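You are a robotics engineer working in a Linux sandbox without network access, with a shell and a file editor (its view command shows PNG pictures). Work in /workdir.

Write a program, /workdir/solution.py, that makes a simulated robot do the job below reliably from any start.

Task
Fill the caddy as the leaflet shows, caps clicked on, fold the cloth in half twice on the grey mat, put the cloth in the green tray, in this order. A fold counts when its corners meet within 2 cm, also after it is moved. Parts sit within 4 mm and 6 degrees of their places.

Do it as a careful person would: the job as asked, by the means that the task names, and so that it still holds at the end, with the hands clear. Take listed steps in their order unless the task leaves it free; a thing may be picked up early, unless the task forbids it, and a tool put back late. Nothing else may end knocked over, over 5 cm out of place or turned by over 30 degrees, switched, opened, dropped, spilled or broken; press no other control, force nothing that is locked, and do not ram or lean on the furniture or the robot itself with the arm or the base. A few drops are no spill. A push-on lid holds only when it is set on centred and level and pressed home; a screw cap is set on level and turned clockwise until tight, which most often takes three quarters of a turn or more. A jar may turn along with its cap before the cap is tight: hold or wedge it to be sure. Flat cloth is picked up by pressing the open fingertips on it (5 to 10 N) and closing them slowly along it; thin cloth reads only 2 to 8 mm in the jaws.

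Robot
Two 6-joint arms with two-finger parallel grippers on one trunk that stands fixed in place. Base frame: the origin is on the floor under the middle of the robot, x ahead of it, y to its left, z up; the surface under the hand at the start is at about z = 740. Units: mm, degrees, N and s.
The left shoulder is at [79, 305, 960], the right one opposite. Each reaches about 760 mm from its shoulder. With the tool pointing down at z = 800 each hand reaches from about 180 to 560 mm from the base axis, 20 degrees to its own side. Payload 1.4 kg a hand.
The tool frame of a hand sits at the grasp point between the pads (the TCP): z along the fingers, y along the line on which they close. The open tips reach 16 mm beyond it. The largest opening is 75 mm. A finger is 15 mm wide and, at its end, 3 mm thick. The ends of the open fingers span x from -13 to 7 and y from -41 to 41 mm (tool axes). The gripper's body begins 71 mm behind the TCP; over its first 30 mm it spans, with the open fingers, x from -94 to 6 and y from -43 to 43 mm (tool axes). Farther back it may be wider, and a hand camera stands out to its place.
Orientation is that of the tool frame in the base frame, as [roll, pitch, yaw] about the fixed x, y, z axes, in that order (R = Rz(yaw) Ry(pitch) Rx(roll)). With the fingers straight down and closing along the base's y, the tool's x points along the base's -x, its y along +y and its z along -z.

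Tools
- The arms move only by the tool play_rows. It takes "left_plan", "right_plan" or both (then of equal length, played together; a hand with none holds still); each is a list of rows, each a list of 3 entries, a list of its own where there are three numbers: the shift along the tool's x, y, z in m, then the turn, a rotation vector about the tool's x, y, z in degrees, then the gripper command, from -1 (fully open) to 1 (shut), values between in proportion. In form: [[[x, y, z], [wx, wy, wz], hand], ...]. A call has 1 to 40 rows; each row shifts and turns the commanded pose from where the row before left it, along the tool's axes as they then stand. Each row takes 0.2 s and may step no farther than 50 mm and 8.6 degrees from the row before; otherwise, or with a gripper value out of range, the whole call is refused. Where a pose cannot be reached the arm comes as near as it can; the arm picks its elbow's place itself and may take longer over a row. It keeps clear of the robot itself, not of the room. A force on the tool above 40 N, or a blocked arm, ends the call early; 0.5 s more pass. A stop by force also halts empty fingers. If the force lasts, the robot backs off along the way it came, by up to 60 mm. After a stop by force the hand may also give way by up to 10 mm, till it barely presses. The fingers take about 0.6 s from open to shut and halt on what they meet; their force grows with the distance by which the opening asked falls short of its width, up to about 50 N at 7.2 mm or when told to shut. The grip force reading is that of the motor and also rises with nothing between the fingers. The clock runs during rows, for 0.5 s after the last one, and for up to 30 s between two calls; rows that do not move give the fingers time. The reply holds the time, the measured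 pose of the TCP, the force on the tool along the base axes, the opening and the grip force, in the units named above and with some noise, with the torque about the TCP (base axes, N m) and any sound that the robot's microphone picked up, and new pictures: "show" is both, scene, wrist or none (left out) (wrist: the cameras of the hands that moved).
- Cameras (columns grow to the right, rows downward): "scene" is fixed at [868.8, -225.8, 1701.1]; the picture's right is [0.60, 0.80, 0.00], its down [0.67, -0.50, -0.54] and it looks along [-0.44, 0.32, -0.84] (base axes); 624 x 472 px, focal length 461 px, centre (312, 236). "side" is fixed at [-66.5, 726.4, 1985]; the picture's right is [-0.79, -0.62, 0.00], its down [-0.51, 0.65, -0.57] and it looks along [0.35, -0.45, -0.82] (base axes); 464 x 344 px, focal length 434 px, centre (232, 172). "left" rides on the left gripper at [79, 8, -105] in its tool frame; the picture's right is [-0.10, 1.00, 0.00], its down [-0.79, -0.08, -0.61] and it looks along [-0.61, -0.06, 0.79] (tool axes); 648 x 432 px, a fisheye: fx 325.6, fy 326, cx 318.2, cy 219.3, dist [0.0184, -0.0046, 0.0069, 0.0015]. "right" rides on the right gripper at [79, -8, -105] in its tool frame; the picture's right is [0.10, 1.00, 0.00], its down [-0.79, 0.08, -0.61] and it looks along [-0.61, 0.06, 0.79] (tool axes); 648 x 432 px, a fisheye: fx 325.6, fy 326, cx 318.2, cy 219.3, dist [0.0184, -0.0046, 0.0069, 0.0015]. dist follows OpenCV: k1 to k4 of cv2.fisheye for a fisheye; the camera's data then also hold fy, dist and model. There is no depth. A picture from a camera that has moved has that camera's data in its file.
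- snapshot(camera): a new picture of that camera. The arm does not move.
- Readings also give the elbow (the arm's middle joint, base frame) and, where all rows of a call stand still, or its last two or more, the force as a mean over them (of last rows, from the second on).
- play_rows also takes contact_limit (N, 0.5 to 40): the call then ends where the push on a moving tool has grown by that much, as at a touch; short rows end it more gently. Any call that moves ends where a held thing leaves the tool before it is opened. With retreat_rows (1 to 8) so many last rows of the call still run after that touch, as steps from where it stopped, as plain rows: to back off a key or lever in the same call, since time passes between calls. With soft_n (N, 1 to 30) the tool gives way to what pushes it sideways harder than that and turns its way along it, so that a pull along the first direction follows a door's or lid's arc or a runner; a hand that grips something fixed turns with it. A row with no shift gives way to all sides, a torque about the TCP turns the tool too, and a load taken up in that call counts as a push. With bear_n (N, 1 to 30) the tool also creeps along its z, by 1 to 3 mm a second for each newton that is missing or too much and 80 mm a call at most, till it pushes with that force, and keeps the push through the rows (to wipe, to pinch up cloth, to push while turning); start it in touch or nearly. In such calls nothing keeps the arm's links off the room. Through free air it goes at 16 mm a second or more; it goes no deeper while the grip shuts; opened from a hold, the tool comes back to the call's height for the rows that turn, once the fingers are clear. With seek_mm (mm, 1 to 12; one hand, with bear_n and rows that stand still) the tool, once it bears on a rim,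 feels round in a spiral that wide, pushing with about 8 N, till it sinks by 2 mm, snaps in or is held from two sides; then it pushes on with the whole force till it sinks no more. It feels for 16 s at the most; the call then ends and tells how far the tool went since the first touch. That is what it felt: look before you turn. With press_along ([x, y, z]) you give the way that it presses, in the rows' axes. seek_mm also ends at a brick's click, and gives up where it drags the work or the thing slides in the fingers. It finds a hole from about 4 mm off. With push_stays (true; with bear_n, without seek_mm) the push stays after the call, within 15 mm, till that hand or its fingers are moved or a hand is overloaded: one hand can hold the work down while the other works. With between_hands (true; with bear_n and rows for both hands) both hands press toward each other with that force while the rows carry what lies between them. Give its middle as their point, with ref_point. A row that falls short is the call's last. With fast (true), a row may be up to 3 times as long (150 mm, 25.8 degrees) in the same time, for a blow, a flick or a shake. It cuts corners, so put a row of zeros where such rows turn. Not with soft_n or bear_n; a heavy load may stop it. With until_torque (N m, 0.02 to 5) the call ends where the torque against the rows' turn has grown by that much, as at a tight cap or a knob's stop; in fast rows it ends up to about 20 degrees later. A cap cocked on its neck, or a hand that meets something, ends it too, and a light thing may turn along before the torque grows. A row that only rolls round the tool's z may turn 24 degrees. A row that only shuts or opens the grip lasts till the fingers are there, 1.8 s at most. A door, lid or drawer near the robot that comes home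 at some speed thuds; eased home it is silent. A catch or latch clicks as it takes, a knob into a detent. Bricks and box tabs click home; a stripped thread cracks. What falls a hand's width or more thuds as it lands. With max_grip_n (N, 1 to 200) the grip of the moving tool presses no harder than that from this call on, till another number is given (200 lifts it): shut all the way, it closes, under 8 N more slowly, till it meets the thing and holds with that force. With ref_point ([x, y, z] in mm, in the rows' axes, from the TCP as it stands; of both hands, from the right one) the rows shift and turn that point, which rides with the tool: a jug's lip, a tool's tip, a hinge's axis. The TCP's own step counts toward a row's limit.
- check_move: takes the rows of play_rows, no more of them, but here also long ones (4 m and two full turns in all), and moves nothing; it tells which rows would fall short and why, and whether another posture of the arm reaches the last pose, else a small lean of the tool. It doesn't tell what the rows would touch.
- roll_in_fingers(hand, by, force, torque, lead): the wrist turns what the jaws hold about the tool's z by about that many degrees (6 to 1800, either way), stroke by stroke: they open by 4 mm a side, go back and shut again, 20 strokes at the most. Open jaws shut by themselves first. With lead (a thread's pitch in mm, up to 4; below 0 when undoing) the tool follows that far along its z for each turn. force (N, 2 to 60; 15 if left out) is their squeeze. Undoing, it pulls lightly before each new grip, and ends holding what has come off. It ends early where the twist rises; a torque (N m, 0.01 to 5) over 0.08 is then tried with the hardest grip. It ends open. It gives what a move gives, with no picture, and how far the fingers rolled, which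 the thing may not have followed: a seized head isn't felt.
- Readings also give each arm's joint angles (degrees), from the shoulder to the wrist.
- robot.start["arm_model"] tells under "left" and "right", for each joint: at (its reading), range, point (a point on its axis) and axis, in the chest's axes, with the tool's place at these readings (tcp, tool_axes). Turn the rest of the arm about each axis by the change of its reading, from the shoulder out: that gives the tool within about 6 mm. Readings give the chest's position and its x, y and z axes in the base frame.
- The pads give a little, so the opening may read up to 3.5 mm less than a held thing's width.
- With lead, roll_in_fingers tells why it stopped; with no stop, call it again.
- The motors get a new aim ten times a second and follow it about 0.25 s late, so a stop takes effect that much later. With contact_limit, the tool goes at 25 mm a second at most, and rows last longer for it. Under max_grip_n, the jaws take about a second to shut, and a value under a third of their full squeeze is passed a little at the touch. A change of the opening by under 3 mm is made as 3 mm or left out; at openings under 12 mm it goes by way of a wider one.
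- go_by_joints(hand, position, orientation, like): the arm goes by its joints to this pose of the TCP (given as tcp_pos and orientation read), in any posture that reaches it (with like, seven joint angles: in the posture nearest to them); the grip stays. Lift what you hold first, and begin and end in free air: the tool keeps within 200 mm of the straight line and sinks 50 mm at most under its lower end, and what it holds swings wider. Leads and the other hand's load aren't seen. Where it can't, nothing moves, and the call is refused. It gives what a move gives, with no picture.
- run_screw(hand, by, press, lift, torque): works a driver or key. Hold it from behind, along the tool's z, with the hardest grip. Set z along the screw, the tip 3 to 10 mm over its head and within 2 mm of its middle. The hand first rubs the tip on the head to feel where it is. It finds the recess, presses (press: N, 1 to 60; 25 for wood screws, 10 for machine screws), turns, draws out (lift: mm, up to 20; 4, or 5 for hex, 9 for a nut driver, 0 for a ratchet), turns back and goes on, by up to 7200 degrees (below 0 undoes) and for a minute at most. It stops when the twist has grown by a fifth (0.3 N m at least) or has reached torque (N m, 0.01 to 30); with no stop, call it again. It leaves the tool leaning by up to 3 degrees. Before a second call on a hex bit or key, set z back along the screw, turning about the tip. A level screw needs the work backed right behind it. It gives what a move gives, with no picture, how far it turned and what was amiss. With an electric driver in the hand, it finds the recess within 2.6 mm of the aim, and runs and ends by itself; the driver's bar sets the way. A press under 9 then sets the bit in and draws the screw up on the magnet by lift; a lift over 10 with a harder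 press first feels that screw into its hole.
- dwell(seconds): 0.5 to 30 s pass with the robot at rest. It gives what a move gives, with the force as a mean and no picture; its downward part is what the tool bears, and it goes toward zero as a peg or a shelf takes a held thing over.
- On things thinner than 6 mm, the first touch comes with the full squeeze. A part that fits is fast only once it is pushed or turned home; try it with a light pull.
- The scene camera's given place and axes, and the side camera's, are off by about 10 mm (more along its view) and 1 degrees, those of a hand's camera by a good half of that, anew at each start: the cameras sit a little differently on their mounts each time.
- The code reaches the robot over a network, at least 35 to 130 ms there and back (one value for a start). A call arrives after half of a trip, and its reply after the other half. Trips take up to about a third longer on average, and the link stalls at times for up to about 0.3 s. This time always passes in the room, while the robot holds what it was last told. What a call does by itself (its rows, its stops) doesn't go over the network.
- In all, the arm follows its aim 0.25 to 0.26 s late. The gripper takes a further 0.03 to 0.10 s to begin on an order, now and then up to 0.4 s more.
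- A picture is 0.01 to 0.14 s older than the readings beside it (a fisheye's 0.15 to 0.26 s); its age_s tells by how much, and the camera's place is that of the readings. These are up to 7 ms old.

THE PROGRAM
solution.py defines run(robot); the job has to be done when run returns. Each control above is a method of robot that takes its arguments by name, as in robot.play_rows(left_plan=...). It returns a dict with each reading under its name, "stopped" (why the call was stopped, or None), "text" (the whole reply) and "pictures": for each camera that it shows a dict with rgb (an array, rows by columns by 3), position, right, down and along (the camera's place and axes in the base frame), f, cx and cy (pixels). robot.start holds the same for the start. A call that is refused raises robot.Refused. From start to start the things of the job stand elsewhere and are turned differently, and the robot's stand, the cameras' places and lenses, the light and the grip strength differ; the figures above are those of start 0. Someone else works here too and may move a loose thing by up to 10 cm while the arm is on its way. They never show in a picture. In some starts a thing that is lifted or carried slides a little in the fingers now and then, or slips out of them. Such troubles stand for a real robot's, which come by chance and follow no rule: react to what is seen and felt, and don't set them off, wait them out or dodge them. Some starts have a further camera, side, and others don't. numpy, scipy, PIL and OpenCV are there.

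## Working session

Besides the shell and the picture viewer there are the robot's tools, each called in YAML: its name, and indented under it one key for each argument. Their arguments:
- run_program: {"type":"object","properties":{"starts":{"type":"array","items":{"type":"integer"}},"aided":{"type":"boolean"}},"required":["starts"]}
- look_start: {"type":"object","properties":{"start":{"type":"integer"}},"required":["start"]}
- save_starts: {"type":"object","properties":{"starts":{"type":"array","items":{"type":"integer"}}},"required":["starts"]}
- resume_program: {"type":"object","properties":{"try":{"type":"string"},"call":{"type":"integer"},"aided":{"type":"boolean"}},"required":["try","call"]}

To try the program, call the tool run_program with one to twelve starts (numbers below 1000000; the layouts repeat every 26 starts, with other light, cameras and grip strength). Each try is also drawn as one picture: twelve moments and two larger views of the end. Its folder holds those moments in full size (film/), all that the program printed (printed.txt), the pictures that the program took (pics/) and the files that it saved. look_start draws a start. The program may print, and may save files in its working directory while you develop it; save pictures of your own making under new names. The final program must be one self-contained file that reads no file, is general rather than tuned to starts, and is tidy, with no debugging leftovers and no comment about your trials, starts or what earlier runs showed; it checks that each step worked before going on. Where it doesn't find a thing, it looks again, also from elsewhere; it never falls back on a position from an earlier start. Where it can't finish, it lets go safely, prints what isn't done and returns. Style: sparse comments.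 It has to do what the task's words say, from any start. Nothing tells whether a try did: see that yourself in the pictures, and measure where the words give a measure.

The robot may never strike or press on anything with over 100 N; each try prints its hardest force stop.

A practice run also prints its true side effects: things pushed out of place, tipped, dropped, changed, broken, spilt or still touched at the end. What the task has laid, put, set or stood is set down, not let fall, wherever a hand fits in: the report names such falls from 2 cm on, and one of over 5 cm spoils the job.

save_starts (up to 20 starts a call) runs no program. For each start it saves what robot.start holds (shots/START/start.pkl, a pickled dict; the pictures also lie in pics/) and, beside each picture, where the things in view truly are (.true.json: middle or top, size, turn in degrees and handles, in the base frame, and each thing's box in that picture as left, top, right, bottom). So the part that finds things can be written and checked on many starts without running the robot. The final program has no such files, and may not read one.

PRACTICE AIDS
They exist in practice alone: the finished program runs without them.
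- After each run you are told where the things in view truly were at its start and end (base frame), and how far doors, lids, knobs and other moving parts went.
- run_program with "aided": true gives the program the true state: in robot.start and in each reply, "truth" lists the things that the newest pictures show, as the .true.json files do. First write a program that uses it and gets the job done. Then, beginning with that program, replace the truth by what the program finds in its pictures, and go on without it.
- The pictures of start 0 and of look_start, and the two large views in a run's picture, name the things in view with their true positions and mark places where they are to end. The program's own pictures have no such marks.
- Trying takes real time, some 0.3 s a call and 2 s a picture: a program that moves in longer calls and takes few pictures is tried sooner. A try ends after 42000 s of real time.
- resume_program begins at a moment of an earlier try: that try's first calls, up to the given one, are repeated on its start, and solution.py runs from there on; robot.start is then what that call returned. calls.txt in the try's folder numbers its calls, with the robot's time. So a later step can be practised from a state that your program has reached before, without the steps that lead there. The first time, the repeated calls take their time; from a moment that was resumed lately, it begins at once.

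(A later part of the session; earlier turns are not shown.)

resume_program:
  try: "116_start3"
  call: 49
  aided: true

```text
start 3: the program ran to its end; ended at 206 s after 33 calls; force stops 0; side effects: wb cloth is still touched; picture: runs/118_start3/film.png
truly, at the start (base frame, mm): marker caddy middle [557.0, 248.0, 763.0], turned -171.0 degrees; black marker middle [373.0, 397.0, 755.0], turned -90.0 degrees; blue marker middle [373.0, 485.0, 755.0], turned -90.0 degrees; red marker middle [373.0, 355.0, 755.0], turned -90.0 degrees; green marker middle [373.0, 441.0, 755.0], turned -90.0 degrees; board eraser middle [669.0, 444.0, 755.0], turned 115.0 degrees; board spray bottle middle [512.0, 400.0, 798.0], turned -144.0 degrees; black marker cap middle [531.0, 483.0, 750.0], turned 92.0 degrees; blue marker cap middle [363.0, 272.0, 750.0], turned -70.0 degrees; red marker cap middle [464.0, 522.0, 750.0], turned -166.0 degrees; green marker cap middle [273.0, 469.0, 750.0], turned 80.0 degrees; cloth middle [473.0, -29.0, 744.0], its own corners [[293.0, 92.0, 743.0], [351.0, -208.0, 743.0], [652.0, -145.0, 743.0], [598.0, 139.0, 743.0]], 99% lying open; grey mat top [484.0, -5.0, 742.0], turned -90.0 degrees; tray top [680.0, -327.0, 744.0], turned -90.0 degrees
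truly, at the end (base frame, mm): marker caddy middle [557.0, 248.0, 763.0], turned -171.0 degrees; black marker middle [373.0, 397.0, 755.0], turned -90.0 degrees; blue marker middle [373.0, 485.0, 755.0], turned -90.0 degrees; red marker middle [373.0, 355.0, 755.0], turned -90.0 degrees; green marker middle [373.0, 441.0, 755.0], turned -90.0 degrees; board eraser middle [669.0, 444.0, 755.0], turned 115.0 degrees; board spray bottle middle [512.0, 400.0, 798.0], turned -144.0 degrees; black marker cap middle [531.0, 483.0, 750.0], turned 92.0 degrees; blue marker cap middle [363.0, 272.0, 750.0], turned -70.0 degrees; red marker cap middle [464.0, 522.0, 750.0], turned -166.0 degrees; green marker cap middle [273.0, 469.0, 750.0], turned 80.0 degrees; cloth middle [408.0, -92.0, 754.0], its own corners [[463.0, -162.0, 792.0], [463.0, -161.0, 773.0], [468.0, -154.0, 743.0], [460.0, -161.0, 792.0]], 25% lying open; grey mat top [484.0, -5.0, 742.0], turned -90.0 degrees; tray top [680.0, -327.0, 744.0], turned -90.0 degrees; green tray middle [680.0, -327.0, 755.0], turned -90.0 degrees; blue charging module middle [559.0, -490.0, 762.0], turned -87.0 degrees
calls 82 real 183
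```

```bash
cd /workdir && ./cz.sh 117; ./cz.sh 118; ./cv.sh 5 '11[78]*/[sv]_*[nwd].*'
```

```text
== runs/117_start4 ; l 9 z -0.9 1.7 -> 1.3 sl 1.2 o 2.7
scooped 68 4, -5, 1| -7, 10, 13| 274 288 top 19 2.7 35.5 
raised 70 4, -5, 1| -7, 10, 13| 275 290 top 34 2.7 35.5 
opened 77 4, -1, 8| 3, -2, 7| -7, -0, 10| SPREAD 12 xy 11 top 22 38.8 35.5 
 drape 1 way 139 tilt 1 z -0.7 0.1 -> -0.4 sl -29.2 o 4.0
lifted 93 5, -3, 17| 4, -3, 12| -1, -0, 10| SPREAD 18 xy 7 top 63 74.9 3.8 
opened 99 19, 1, 19| 3, -8, 7| 10, 1, 19| SPREAD 27 xy 19 top 49 74.9 24.1 
patted 108 23, 6, 1| 6, -10, 4| 15, 1, 6| SPREAD 24 xy 24 top 49 74.9 0.0 
== runs/118_start3 ; l 9 z -0.1 2.4 -> 1.8 sl -0.8 o 2.8
scooped 58 2, -5, -4| -8, 12, 13| 273 290 top 18 2.8 36.4 
raised 60 2, -4, -5| -8, 12, 13| 274 292 top 32 2.8 36.4 
opened 67 7, -6, 4| 2, 1, 2| -3, -9, 10| SPREAD 14 xy 11 top 25 38.6 36.4 
 drape 1 way -135 tilt 3 z 1.4 2.2 -> 1.5 sl -16.9 o 3.9
lifted 82 -5, -8, 49| -5, -7, 30| -8, -7, 49| SPREAD 50 xy 11 top 50 38.6 3.6 
STUCK missed
```

```bash
cd /workdir && ls && wc -l src/*.py && cat src/l_pinch.py
```

```text
build.py
cal5.py
camlib.py
cm.sh
cs.sh
ctl.py
ctl2.py
ctl3.py
cv.sh
cz.sh
dev
ed.py
exp1.py
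exp2.py
exp3.py
fit1.py
fit2.py
layouts.py
lib.py
mock.py
mont.py
off.py
ortho.py
pics
runs
sfm.py
shots
show.py
sm.sh
solution.py
src
start0
t1.py
t10.py
t11.py
t12.py
t13.py
t14.py
t15.py
t16.py
t17.py
t2.py
t20.py
t21.py
t22.py
t23.py
t24.py
t25.py
t26.py
t27.py
t28.py
t3.py
t30.py
t31.py
t32.py
t33.py
t34.py
t4.py
t5.py
t6.py
t7.py
t8.py
t9.py
tmp
tp.py
tp2.py
tp3.py
tp4.py
tp5.py
tp6.py
tr.py
var.sh
   116 src/a_kin.py
   109 src/b_shapes.py
   130 src/c_arm.py
   178 src/d_view.py
   155 src/e_calib.py
   239 src/f_things.py
   142 src/g_motion.py
   105 src/h_survey.py
   192 src/i_plan.py
   291 src/j_hands.py
   150 src/k_caddy.py
   155 src/l_pinch.py
   184 src/m_cloth.py
  2146 total
TIP = np.array([.75, 0, 16])
LEANS = range(-30, 61, 3)
HELD = .7
THICK = {1: 1.5, 2: 2.2}


def fingertip(R):
    """The lowest point of the shut fingers, in the tool's axes."""
    return TIP + np.multiply.outer(np.clip(R[..., 2, 0] / .1, -1, 1), [-6.25, 0, 0])


def level(spot, z=MAT):
    return np.r_[spot[:2], z]


def cloth_corner(views, rough, one, other, z, radius=40.):
    """Where the cloth's edges that face the two directions meet near a spot; None if that is out of sight."""
    grid = Map(rough[0] - 2 * radius, rough[0] + 2 * radius, rough[1] - 2 * radius, rough[1] + 2 * radius, 1.)
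    layers = tint(grid.layers(views, z), 'cloth')
    blue = cv2.morphologyEx(np.uint8(cv2.GaussianBlur(np.float32(consensus(layers)), (0, 0), .8) > .5), cv2.MORPH_OPEN, np.ones((3, 3), np.uint8))
    _, labels, stats, _ = cv2.connectedComponentsWithStats(blue)
    if stats[1:, 4].max(initial=0) < 500:
        return None
    points = grid.spots(z)[labels == 1 + stats[1:, 4].argmax()]
    tip = points[(points @ (one + other)).argmax()]
    near = points[norm(points - tip) < 20] - tip
    corner = tip + one * np.percentile(near @ one, 99.5) + other * np.percentile(near @ other, 99.5)
    unseen = np.isnan(layers).all(0)[norm(grid.xy - corner[:2]) < 5]
    return None if unseen.any() or norm((corner - rough)[:2]) > radius else level(corner)


def blueness(view, spots):
    """The share of the spots in sight that have the cloth's colour."""
    seen = view.sees(spots)
    return float(np.sum(tint(sample(view.colour, view.pixels(spots)), 'cloth') * seen) / max(seen.sum(), 1))


class Pincher(Filler):
    """Picks up, carries and smooths cloth."""

    def tip(self, arm):
        return (arm.tool() * Pose(TIP)).p

    def ground(self, spot):
        return MAT if np.abs(self.mat.inv().carry(spot[None])[0, :2]).max() < MAT_HALF + 2 else TABLE

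    def posture(self, arm, spot, way, facing, leans=LEANS, lean=0., pitch=0., width=40., also=(), twists=(0,)):
        """A pose that brings the fingertips to a spot, closing along the way, tilted and twisted as little as reach and room allow.

        The same axes must also serve at the given shifts from the spot."""
        leaned, pitched, twisted = np.array(list(product(leans, range(-39, 64, 3), twists)), float).T
        R = turn(np.outer(twisted, UP)) @ turn(np.outer(-leaned, np.cross(UP, way))) @ aim(bearing(way) + 90 * facing, pitched)
        tools = Pose(spot - R @ TIP + 6.25 * np.abs(R[:, 2, :1]) * UP, R)
        cost = (leaned - lean) ** 2 + .4 * (pitched - pitch) ** 2 + .6 * twisted ** 2
        joints = [arm.joints(tools.shifted(shift)) for shift in [0 * UP, *also]]
        good = np.nonzero(np.all([slack(q) >= 4 for q in joints], 0))[0]
        good = good[np.argsort(cost[good])][:800]
        for q in joints * bool(len(good)):
            balls = arm.balls(q[good], width)
            height = np.where(balls[..., 3] > 0, balls[..., 2] - balls[..., 3] - MAT - 15, np.inf).min(-1)
            room = np.minimum(gap(self.obstacles(arm)[1:], balls, 15), height + 5)
            cost[good] += np.where(room > 4, 3 * (15 - room) ** 2, np.inf)
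        if np.isinf(cost[good].min(initial=np.inf)):
            raise Stuck('the cloth is out of reach')
        return tools[good[cost[good].argmin()]]

    def carry(self, vias, step=15., width=None, free=True):
        """Takes each arm straight from pose to pose, all in step, while the fingers may open to a width."""
        paths, last = {arm: [] for arm in vias}, {arm: arm.tool() for arm in vias}
        for goals in zip(*vias.values()):
            n = int(max(max(norm(goal.p - last[arm].p) / step, norm(turn_of(last[arm].R.T @ goal.R)) / 5) for arm, goal in zip(vias, goals))) + 1
            for arm, goal in zip(vias, goals):
                path = arm.joints(last[arm].toward(goal, np.arange(n + 1) / n))
                paths[arm] += list((path if slack(path).min() > -3 else np.linspace(path[0], path[-1], n + 1))[1:])
                last[arm] = goal
        if width is None:
            self.follow({arm: np.array(path) for arm, path in paths.items()}, free)
        else:
            self.play({arm: arm.orders(path) for arm, path in paths.items()}, [arm.grip] + [jaw(opening) for opening in np.linspace(13, width, len(paths[arm]) - 1)])

    def touch(self, arm, tool, force, point=None):
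        """Lowers the fingertips to a pose and presses with them."""
        point = fingertip(tool.R) if point is None else point
        self.glide(arm, tool.shifted(12 * UP))
        self.settle(arm, tool.p + tool.R @ point + 10 * UP, point, 1.2)
        self.nudge(arm, -11 * UP, point, free=False)
        self.play({arm: np.linspace(arm.order, self.bearing_on(arm, force, point), 4)[1:]})

    def sideways(self, arm, shift):
        """The change of the motor orders that shifts the fingertips a little."""
        return np.r_[np.linalg.solve(arm.levers(fingertip(arm.tool().R))[:, :3], shift), 0, 0, 0]

    def astride(self, arm, edge, way, facing, depth, layers, out=6.):
        """The pose with one fingertip so far outside an edge, and the other so deep on the cloth."""
        outer, inner = self.ground(edge - out * way), self.ground(edge + depth * way) + THICK[layers]
        spot = level(edge + way * (depth - out) / 2, (outer + inner) / 2)
        return self.posture(arm, spot, way, facing, [np.degrees((inner - outer) / (depth + out))], width=depth + out, also=[40 * UP, way * (depth + out) / 2])

    def rise(self, arm, height=35.):
        goal = arm.tool().shifted(height * UP)
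        for _ in range(3):
            with suppress(Slipped):
                return self.glide(arm, goal)

    def hover(self, arm, tool, width):
        self.grip([arm], width, 4, max_grip_n=200)
        self.travel(arm, arm.joints(tool.shifted(40 * UP)))

    def pat(self, arm, spot, way, width=0., force=4.):
        tool = self.posture(arm, spot, way, arm.facing, [0] if width else range(-45, 46, 3), width=width, also=[40 * UP], twists=(0, -15, 15, -30, 30))
        self.hover(arm, tool, width)
        self.touch(arm, tool, -force * UP)
        self.relax(arm)
        self.rise(arm)

    def scoop(self, arm, tool, way, layers):
        """The inner finger holds the cloth down while the outer one sweeps the edge up against it; tells whether that caught it.

        The hand leans ever more, to keep the outer finger on the ground. Where that meets the mat's edge, the inner one does the rest."""
        self.touch(arm, tool, 2 * way - 8 * UP if layers == 1 else K('side', 1.5) * way - K('f2', 3.5) * UP)
        self.fingers(arm, way)  # dev
        grounds = [self.ground(self.tip(arm) + (step - arm.opening / 2) * way) for step in range(int(arm.opening))]
        free = np.argmax(np.r_[np.diff(grounds) > 0, True])
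        widths = np.r_[np.linspace(arm.opening, 13, int(arm.opening / 6))[1:], 0, 0, 0]
        closed, tool = arm.opening - widths, arm.tool()
        leans = np.degrees(THICK[layers] / np.maximum(widths, 16) - THICK[layers] / arm.opening) * (layers > 1)
        tools = Pose(self.tip(arm) + np.outer(np.minimum(closed, free) - closed / 2, way), turn(np.outer(leans, np.cross(way, UP))) @ tool.R) * Pose(-TIP)
        with suppress(Slipped):
            self.play({arm: arm.order + arm.joints(tools) - arm.joints(tool)}, [arm.grip] + [jaw(width) for width in widths[:-1]])
        self.fingers(arm, way)  # dev
        arm.grasp = self.tip(arm)
        with suppress(Slipped):
            self.relax(arm)
        return arm.opening > HELD

    def straddle(self, arm, tool, gap=0.):
        """Both fingers slide over the ground and gather what lies between them; tells whether they hold it."""
        self.touch(arm, tool, -7 * UP)
        self.play({arm: np.linspace(arm.order, self.bearing_on(arm, -K('f4', 2.5) * UP, fingertip(tool.R)), 3)[1:]})
        self.fingers(arm, tool.R[:, 1])  # dev
        widths = np.r_[np.linspace(arm.opening, 13, int(arm.opening / 6))[1:], gap, gap]
        with suppress(Slipped):
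            self.play({arm: [arm.order] * len(widths)}, [jaw(width) for width in widths])
        self.fingers(arm, tool.R[:, 1])  # dev
        with suppress(Slipped):
            self.relax(arm)
        return arm.opening > HELD

    def spread(self, ways, width, force=3.):
        """The rear fingers pin the cloth while the front ones open away from them."""
        self.play({arm: np.linspace(arm.order, self.bearing_on(arm, -force * UP, fingertip(arm.tool().R)), 3)[1:] for arm in ways})
        widths = np.linspace(13, width, int(width / 6))
        self.play({arm: arm.order + np.outer(np.r_[widths, width, width] - arm.opening, self.sideways(arm, way / 2)) for arm, way in ways.items()},
                  [1.] + [jaw(width) for width in widths] + [jaw(width)])
        self.play({arm: np.linspace(arm.order, arm.q, 3)[1:] for arm in ways})
```

```bash
cd /workdir && cat src/m_cloth.py && cat dev/cgo.py && cat dev/cdbg.py && cat var.sh cz.sh cv.sh
```

```text
SIDE = 308.
HAND = {'left': 1, 'right': -1}
PEEL = [(-242, 22, 28, 45), (-178, 80, 50, 40), (-130, 98, 52, 5), (-66, 68, 46, -35), (-20, 20, 26, -45)]
DRAPE = [(240, 250), (220, 195), (165, 140), (105, 92), (45, 45), (0, 7)]


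class Folder(Pincher):
    """Folds the cloth and puts it into the tray."""

    def quad(self, centre, z, arms=None):
        """The corners of the cloth as it lies: near left, near right, far right, far left."""
        views, grid = [], Map(centre[0] - 350, centre[0] + 350, centre[1] - 350, centre[1] + 350, 2)
        for _ in range(6):
            with suppress(Stuck):
                views.append(self.gaze(centre, 270., arms=arms, unlike=views))
                outline, cut = cloth_outline(views, grid, z)
                if not cut.any():
                    corners = corners_of(outline)
                    return np.array([level(corner) for corner in np.roll(corners, -np.argmax(corners @ [-1, 1]), 0)])
                centre = level(outline[cut].mean(0))
        raise Stuck('the cloth was not found')

    def holding(self, arm, spot, way, lean=0., pitch=0.):
        """The pose that brings the held cloth to a spot."""
        return self.posture(arm, spot, way, arm.facing, range(-60, 61, 3), lean, pitch, 10, twists=range(-40, 41, 10))

    def pick(self, arm, corner, edges, depth, layers, facings):
        """Looks at a corner, whose edges face two ways, and scoops it up; returns its place and whether it is held."""
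        def place(out):
            for twist, arm.facing in product((0, 10, -10, 20, -20, 30, -30), facings):
                way = rot(2, twist) @ -outward
                with suppress(Stuck):
                    return self.astride(arm, corner, way, arm.facing, depth, layers, out), way
            raise Stuck('the cloth is out of reach')

        outward = unit(sum(edges))
        self.hover(arm, place(6)[0], depth + 6)
        view, facings = self.look(arm), [arm.facing]
        seen = cloth_corner([view], corner, *edges, self.ground(corner) + 2 * layers - 1)
        self.tell('end ' + arm.side, seen, view)  # dev
        seen = corner if seen is None else seen
        corner = seen if layers == 1 else corner + (seen - corner) / 2
        held = self.scoop(arm, *place(6), layers)
        if layers > 1: self.tell('scooped', None, self.look(arm))  # dev
        return corner, held

    def unroll(self, hinges, depth, layers):
        """Sets the held pleats down, each at a spot and facing a way, and lets them spring open."""
        low, wide, pin = K('low%d' % layers, 5 + 2 * layers), depth + 8, K('pin%d' % layers, 0)
        ways = {arm: way for arm, (spot, way) in hinges.items()}
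        poses = lambda *vias, lean=6 * bool(pin): {arm: [self.holding(arm, spot + on * way + up * UP, way, lean) for on, up in vias] for arm, (spot, way) in hinges.items()}
        self.carry(poses((0, low)), free=False)
        for arm, (spot, way) in hinges.items():
            self.settle(arm, spot + low * UP, TIP, 1.5, 2)
        self.tell('laid')  # dev
        if pin:
            self.spread(ways, wide, pin)
        else:
            self.carry(poses((wide / 2, low)), 6, wide)
        self.carry(poses((wide / 2 + 5, 18), (wide / 2 + 20, 45)), 10)
        for arm in hinges: self.tell('opened', None, self.look(arm))  # dev
        if K('iron%d' % layers, 0):
            self.grip(list(hinges), 0)
            self.carry(poses((-6, 30), (-6, low), lean=3))
            self.spread(ways, depth + 18, K('iron%d' % layers, 0))
            self.carry(poses((wide / 2, 45)))
            for arm in hinges: self.tell('ironed', None, self.look(arm))  # dev

    def take_corners(self, quad):
        """Each hand takes a near corner and they pull the edge between them taut; returns how deep each grips."""
        left = unit(quad[0] - quad[1])
        ahead, corners, depths = np.cross(left, UP), dict(zip(self.arms, quad)), {}
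        for attempt in range(5):
            for arm in [arm for arm in self.arms if arm not in depths]:
                hand, depth = HAND[arm.side], K('h', 28) + 3 * attempt
                corners[arm], held = self.pick(arm, corners[arm], (-ahead, hand * left), depth, 1, (-hand, hand))
                if held:
                    depths[arm] = depth
                else:
                    self.rise(arm)
            if len(depths) == 2:
                down = {arm: arm.tool() for arm in self.arms}
                span = SIDE - sum(depths.values()) / 2 ** .5
                spare = max(span + K('pull', 22) - (self.left.grasp - self.right.grasp) @ left, 0)
                with suppress(Slipped):
                    self.carry({arm: [down[arm].shifted(30 * UP + HAND[arm.side] * left * shift) for shift in (0, spare / 2)] for arm in self.arms}, free=False)
                log('   span %.0f: %.0f +%.0f -> %.0f' % (span, (self.left.grasp - self.right.grasp) @ left, spare, (self.tip(self.left) - self.tip(self.right)) @ left))  # dev
                depths = {arm: depth for arm, depth in depths.items() if arm.opening > HELD}
                if len(depths) == 2:
                    return depths
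                self.carry({arm: [down[arm].shifted((3 if arm in depths else 30) * UP)] for arm in self.arms})
        raise Stuck('a corner of the cloth could not be picked up')

    def far_corners(self, corners, radius):
        left = unit(corners[self.left] - corners[self.right])
        for arm in self.arms:
            view = self.look(arm)
            seen = cloth_corner([view], corners[arm], np.cross(left, UP), HAND[arm.side] * left, MAT + 1, radius)
            self.tell('far ' + arm.side, seen, view)  # dev
            corners[arm] = corners[arm] if seen is None else seen
        log('  at', *(self.mat.inv().carry(np.array(list(corners.values())))[:, :2].round()))  # dev
        return Pose(sum(corners.values()) / 2, rot(2, bearing(corners[self.left] - corners[self.right]) - 90))

    def fold_once(self):
        """Both hands take the near corners, draw the cloth to the near part of the mat and lay them on the far ones."""
        depths = self.take_corners(self.quad(self.mat.p, MAT + 2))
        span = norm(self.tip(self.left) - self.tip(self.right))
        spot = lambda arm, edge, back, up: (edge * Pose([-back - depths[arm] / 2 ** .5, HAND[arm.side] * span / 2 - K('bias', 3), up])).p
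        way = lambda arm, edge, yaw: rot(2, HAND[arm.side] * yaw) @ edge.R[:, 0]
        move = lambda edge, *vias: self.carry({arm: [self.holding(arm, spot(arm, edge, back, up), way(arm, edge, yaw)) for back, up, yaw in vias] for arm in self.arms}, 12, free=False)
        goal = self.mat * flat(np.clip(474 - self.mat.p[0], -20, 0), 8, 0)
        corners = {arm: (goal * Pose([20, HAND[arm.side] * SIDE / 2, 0])).p for arm in self.arms}
        move(goal, (50, 235, 0))
        miss = (goal.inv() * self.far_corners(corners, 70)).p
        move(goal * flat(-np.clip(miss[0], 10, 70), -np.clip(miss[1], -30, 30), 0), (50, 235, 0), (105, 165, 0))
        move(self.far_corners(corners, 70), (135, 130, 10), (65, 62, 32))
        edge = self.far_corners(corners, 40)
        move(edge, (20, 22, 45))
        self.unroll({arm: (spot(arm, edge, K('short', 0), 0), way(arm, edge, 45)) for arm in self.arms}, max(depths.values()), 1)
        self.ends = corners

    def fold_again(self):
        """One hand peels the left end over: first toward the crease, which flips the end, then out to the right corners."""
        arm = self.left if self.mat.p[1] > -80 else self.right
        corner, target = self.ends[self.left], self.ends[self.right]
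        across = unit(target - corner)
        ahead, depth = np.cross(UP, across), K('deep', 31)
        self.park(self.other(arm))
        corner, held = self.pick(arm, corner, (ahead, -across), depth, 2, [1])
        self.rise(arm, 25)
        self.tell('raised', None, self.look(arm))  # dev
        if self.corners()[3, 2] < MAT + 8: raise Stuck('missed')  # dev
        onward = unit(across + ahead)
        hinge = target - K('hx', 17) * ahead - K('hy', 7) * across
        self.carry({arm: [self.holding(arm, hinge + on * across - back * ahead + up * UP, rot(2, -yaw) @ across) for on, back, up, yaw in K('peel', PEEL)]}, K('step', 12))
        self.unroll({arm: (hinge, onward)}, depth, 2)
        self.stack = target, (ahead, across)

    def over(self, arm, corner, out, depth, width):
        """The pose with a fingertip on either side of a corner that points a way, so deep from its tip."""
        return self.posture(arm, level(corner - depth * out), np.cross(UP, out), arm.facing, [0], pitch=K('pitch4', 0), width=width, also=[40 * UP], twists=(0, -8, 8, -16, 16))

    def draping(self, arm, grip):
        """The hand's side to grip with, the way that the corners are to point in the tray and the poses that lead there: the least slanted choice."""
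        options = []
        for arm.facing, yaw, reach in product(K('facings', (1,)), K('yaws', (45, 135, 225, 315)), (1, .85, .7, .55)):
            with suppress(Stuck):
                way = rot(2, yaw) @ self.tray.pose.R[:, 0]
                end = level(self.tray.pose.p + K('corner', 90) * way, TABLE + 4)
                poses = [grip()] + [self.holding(arm, end - reach * back * way + up * UP, np.cross(UP, way)) for back, up in K('drape', DRAPE)]
                slants = np.array([1 + pose.R[2, 2] for pose in poses])
                options.append((slants.mean() + slants[0] + 2 * slants[-1] + 1 - reach + 2 * (poses[-1].R[:, 1] @ way) ** 2, arm.facing, way, poses[1:]))
        if not options:
            raise Stuck('the tray is out of reach')
        return min(options, key=lambda option: option[0])[1:]

    def stow(self):
        """The right hand lifts the pack by its four corners and trails it into the tray."""
        arm, (corner, edges), depth = self.right, self.stack, K('deepest', 10)
        out, width = unit(sum(edges)), 2 * depth + K('more', 38)
        self.find(self.tray)
        self.park(self.left)
        grip = lambda: self.over(arm, corner, out, depth, width)
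        arm.facing, way, poses = self.draping(arm, grip)
        log('   drape', arm.facing, 'way %.0f' % bearing(way), 'tilts', np.degrees(np.arccos([-p.R[2, 2] for p in poses])).round())  # dev
        self.hover(arm, grip(), width)
        self.straddle(arm, grip(), K('gap', 0))
        start = level(self.tip(arm))
        lift = lambda *vias: self.carry({arm: [self.holding(arm, start - back * out + up * UP, np.cross(UP, out)) for back, up in vias]})
        lift((0, 35))
        self.tell('lifted', None, self.look(arm))  # dev
        if self.corners()[:, 2].min() < MAT + 12: raise Stuck('missed')  # dev
        lift((35, 125), (100, 210), (120, 250))
        self.carry({arm: poses[:1]})
        self.carry({arm: poses[1:]}, 12)
        self.turned = rot(2, bearing(way) - bearing(out))  # dev
        self.tell('laid')  # dev
        self.carry({arm: [arm.tool()] * 4}, 5, K('wide4', 24))
        spot = level(self.tip(arm), TABLE + 4)
        self.carry({arm: [self.holding(arm, spot + up * UP, np.cross(UP, way)) for up in (22, 57)]})
        self.tell('opened', None, self.look(arm))  # dev
        for back in K('pats', (0,)):
            self.pat(arm, spot - back * way + 6 * UP, np.cross(UP, way))
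        self.tell('patted', None, self.look(arm))  # dev
def run(robot):
    robot = Rec(robot); t0 = time.time(); S = os.getcwd().split('start')[-1].split('_')[0]; f = '/workdir/tmp/cal/%s.pkl' % S
    try:
        pick_variant()
        if robot.start['clock'] > 1: b = restore(Folder, robot); b.__dict__.setdefault('snaps', 0)
        elif os.path.exists(f):
            b = Folder.__new__(Folder); b.__dict__.update(undump(f, robot)); b.__dict__.setdefault('snaps', 0)
            for a in b.arms: a.lead[:] = 0; a.grip = -1.; a.read(robot.start); a.order = a.q.copy()
            b.park(b.right); b.park(b.left)
        else: b = Folder(robot); b.calibrate(); dump(b.__dict__, f)
        if not b.things: b.furnish()
        b.fixtures[0] = box(-2000, 2000, -2000, 2000, 0, TABLE + 22); stage = getattr(b, 'stage', 0)
        for k, name in enumerate(K('steps', ['fold_once', 'fold_again', 'stow'])):
            if k < stage: continue
            getattr(b, name)(); b.park(b.left); b.park(b.right); b.shot(name); b.tell(name.upper()); b.stage = k + 1; checkpoint(b, name.replace('_', '-'))
    except Stuck as e: log('STUCK', e)
    except Exception: print(traceback.format_exc()[-300:]); log(traceback.format_exc())
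    print('calls', robot.n, 'real %.0f' % (time.time() - t0))
def _corners(self):
    T = self.robot.truth
    if 'cloth' not in T or 'grey mat' not in T: return None
    m = T['grey mat']['top']; C = (self.mat * flat(m[0], m[1], MAT).inv()).carry(np.array(T['cloth']['own_corners'], float))
    if not hasattr(self, 'c0'): self.c0 = int(np.argmax(C[:, 1] - C[:, 0]))
    return np.roll(C, -self.c0, 0)
def _tell(self, tag, seen=None, view=None):
    C = _corners(self); s = ''
    if view is not None: cv2.imwrite('v_%03d_%s.jpg' % (self.robot.n, tag.replace(' ', '-')), view.rgb[..., ::-1])
    if C is None: return log(tag, self.robot.n, seen)
    f = lambda c: '%4.0f,%4.0f,%3.0f|' % tuple(c @ getattr(self, 'turned', np.eye(3))); t = self.robot.truth['cloth']
    if seen is not None: s = 'err ' + ' '.join('%.1f,%.1f' % tuple((p - C[norm(C - p).argmin()])[:2]) for p in np.atleast_2d(seen))
    elif view is not None and tag[:3] in ('nea', 'far', 'end'): s = 'UNSEEN'
    two = norm(C[0] - C[1]) < 150
    log('%-12s %3d c3 %s' % (tag, self.robot.n, f(self.mat.inv().carry(C[3:])[0])), f(C[0] - C[2 if two else 3]), *((f(C[1] - C[2]), f(C[3] - C[2]), 'SPREAD %.0f xy %.0f' % (max(norm(p - q) for p, q in combinations(C, 2)), max(norm((p - q)[:2]) for p, q in combinations(C, 2)))) if two else (f(C[1] - C[2]), '%.0f %.0f' % (norm(C[0] - C[1]), norm(C[2] - C[3])))),
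        'top %.0f' % (t['top_z'] - MAT), '%.1f %.1f' % (self.left.opening, self.right.opening), s)
def _fingers(self, arm, way):
    T = arm.tool(); f = T.carry(fingertip(T.R) + np.array([[0, 1, 0], [0, -1, 0]]) * arm.opening / 2); f = f[np.argsort(f @ way)]
    if arm.opening > 15: self._f0 = f
    else: log('     pinch', arm.side, 'tilt %.0f z %.1f %.1f -> %.1f inner slid %.1f opening %.1f' % (np.degrees(np.arccos(-T.R[2, 2])), *(self._f0[:, 2] - MAT), f[0, 2] - MAT, (f[1] - self._f0[1]) @ way, arm.opening))
Motion.tell, Motion.fingers, Motion.corners = _tell, _fingers, _corners
_K = {}
def K(name, default): return _K.get(name, default)
def pick_variant():
    V = eval(open('/workdir/tmp/variants').read()); k = 0
    while True:
        try: os.mkdir('/workdir/tmp/lock/%d' % k); break
        except FileExistsError: k += 1
    _K.update(V[k % len(V)]); log('VARIANT', _K)

def _say(self, tag, arm, corner, way):
    C = _corners(self)
    if C is None: return
    F = np.array([way, np.cross(UP, way), UP]); C = (C[[2, 1, 0, 3] if norm(C[0] - C[1]) < 150 else [3, 0]] - corner) @ F.T
    T = arm.tool(); f = T.carry(fingertip(T.R) + np.array([[0, 1, 0], [0, -1, 0]]) * arm.opening / 2); f = (f[np.argsort(f @ way)] - corner) @ F.T
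    log('.%-6s' % tag, '%.0f %.0f %.1f %.1f #' % (*f[0], f[1, 2]), '|'.join('%.0f %.0f %.0f' % tuple(c) for c in C), arm.opening)
Motion.say = _say
#!/bin/bash
# var.sh FROM 'variants' builds...
echo "$1" > tmp/from; echo "$2" > tmp/variants; rm -rf tmp/lock; mkdir tmp/lock; shift 2; python3 build.py "$@"
#!/bin/bash
# cz.sh RUN : very compact cloth log
./cs.sh $1 | grep -av "^VAR.*{}\|^opened.* 30[0-9] top\|^laid\|^FOLD_AG\|^STOW\|^ span\|^scooped.*SPREAD" | sed 's/end [^ ]* pinch \(.\)[a-z]* tilt/\1/; s/ far / /g; s/inner slid/sl/; s/opening/o/; s/tilts[^]]*]//; s/\. / /g; s/\.]/]/g; s/pinch right//' | tr '\n' '~' | sed 's/~ at/ at/g; s/~\([lr] \)/ ; \1/g; s/~far/ /g' | tr '~' '\n' | sed 's/  */ /g'
#!/bin/bash
# cv.sh cols globs... : montage of scene crops (round the cloth) and wrist pictures
python3 - "$@" <<'PY'
import glob,cv2,sys,numpy as np
from mont import mont
F=[f for g in sys.argv[2:] for f in sorted(glob.glob('runs/'+g),key=lambda f:(f.split('/')[1],f.split('/')[-1][2:]))];ims=[]
for f in F:
    im=cv2.imread(f)
    if '/s_' in f:
        b,g,r=np.moveaxis(im.astype(float),-1,0);n,_,st,c=cv2.connectedComponentsWithStats(np.uint8((b>1.5*r)&(b>1.1*g)&(b>40)));k=1+st[1:,4].argmax() if n>1 else 0;w=int(max(st[k,2],st[k,3],90)*.7)
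        x,y=int(st[k,0]+st[k,2]/2),int(st[k,1]+st[k,3]/2);im=cv2.resize(cv2.copyMakeBorder(im,w,w,w,w,0)[y:y+2*w,x:x+2*w],(300,300),interpolation=cv2.INTER_CUBIC)
    else: im=cv2.resize(im[0:400,124:524],(300,300))
    ims.append(np.uint8(255*(im/255.)**.8))
mont(ims,int(sys.argv[1]),'tmp/a.png',1,[f[5:8]+'.'+f.split('/')[1].split('start')[1]+f.split('/')[-1][1:-4] for f in F])
PY
```

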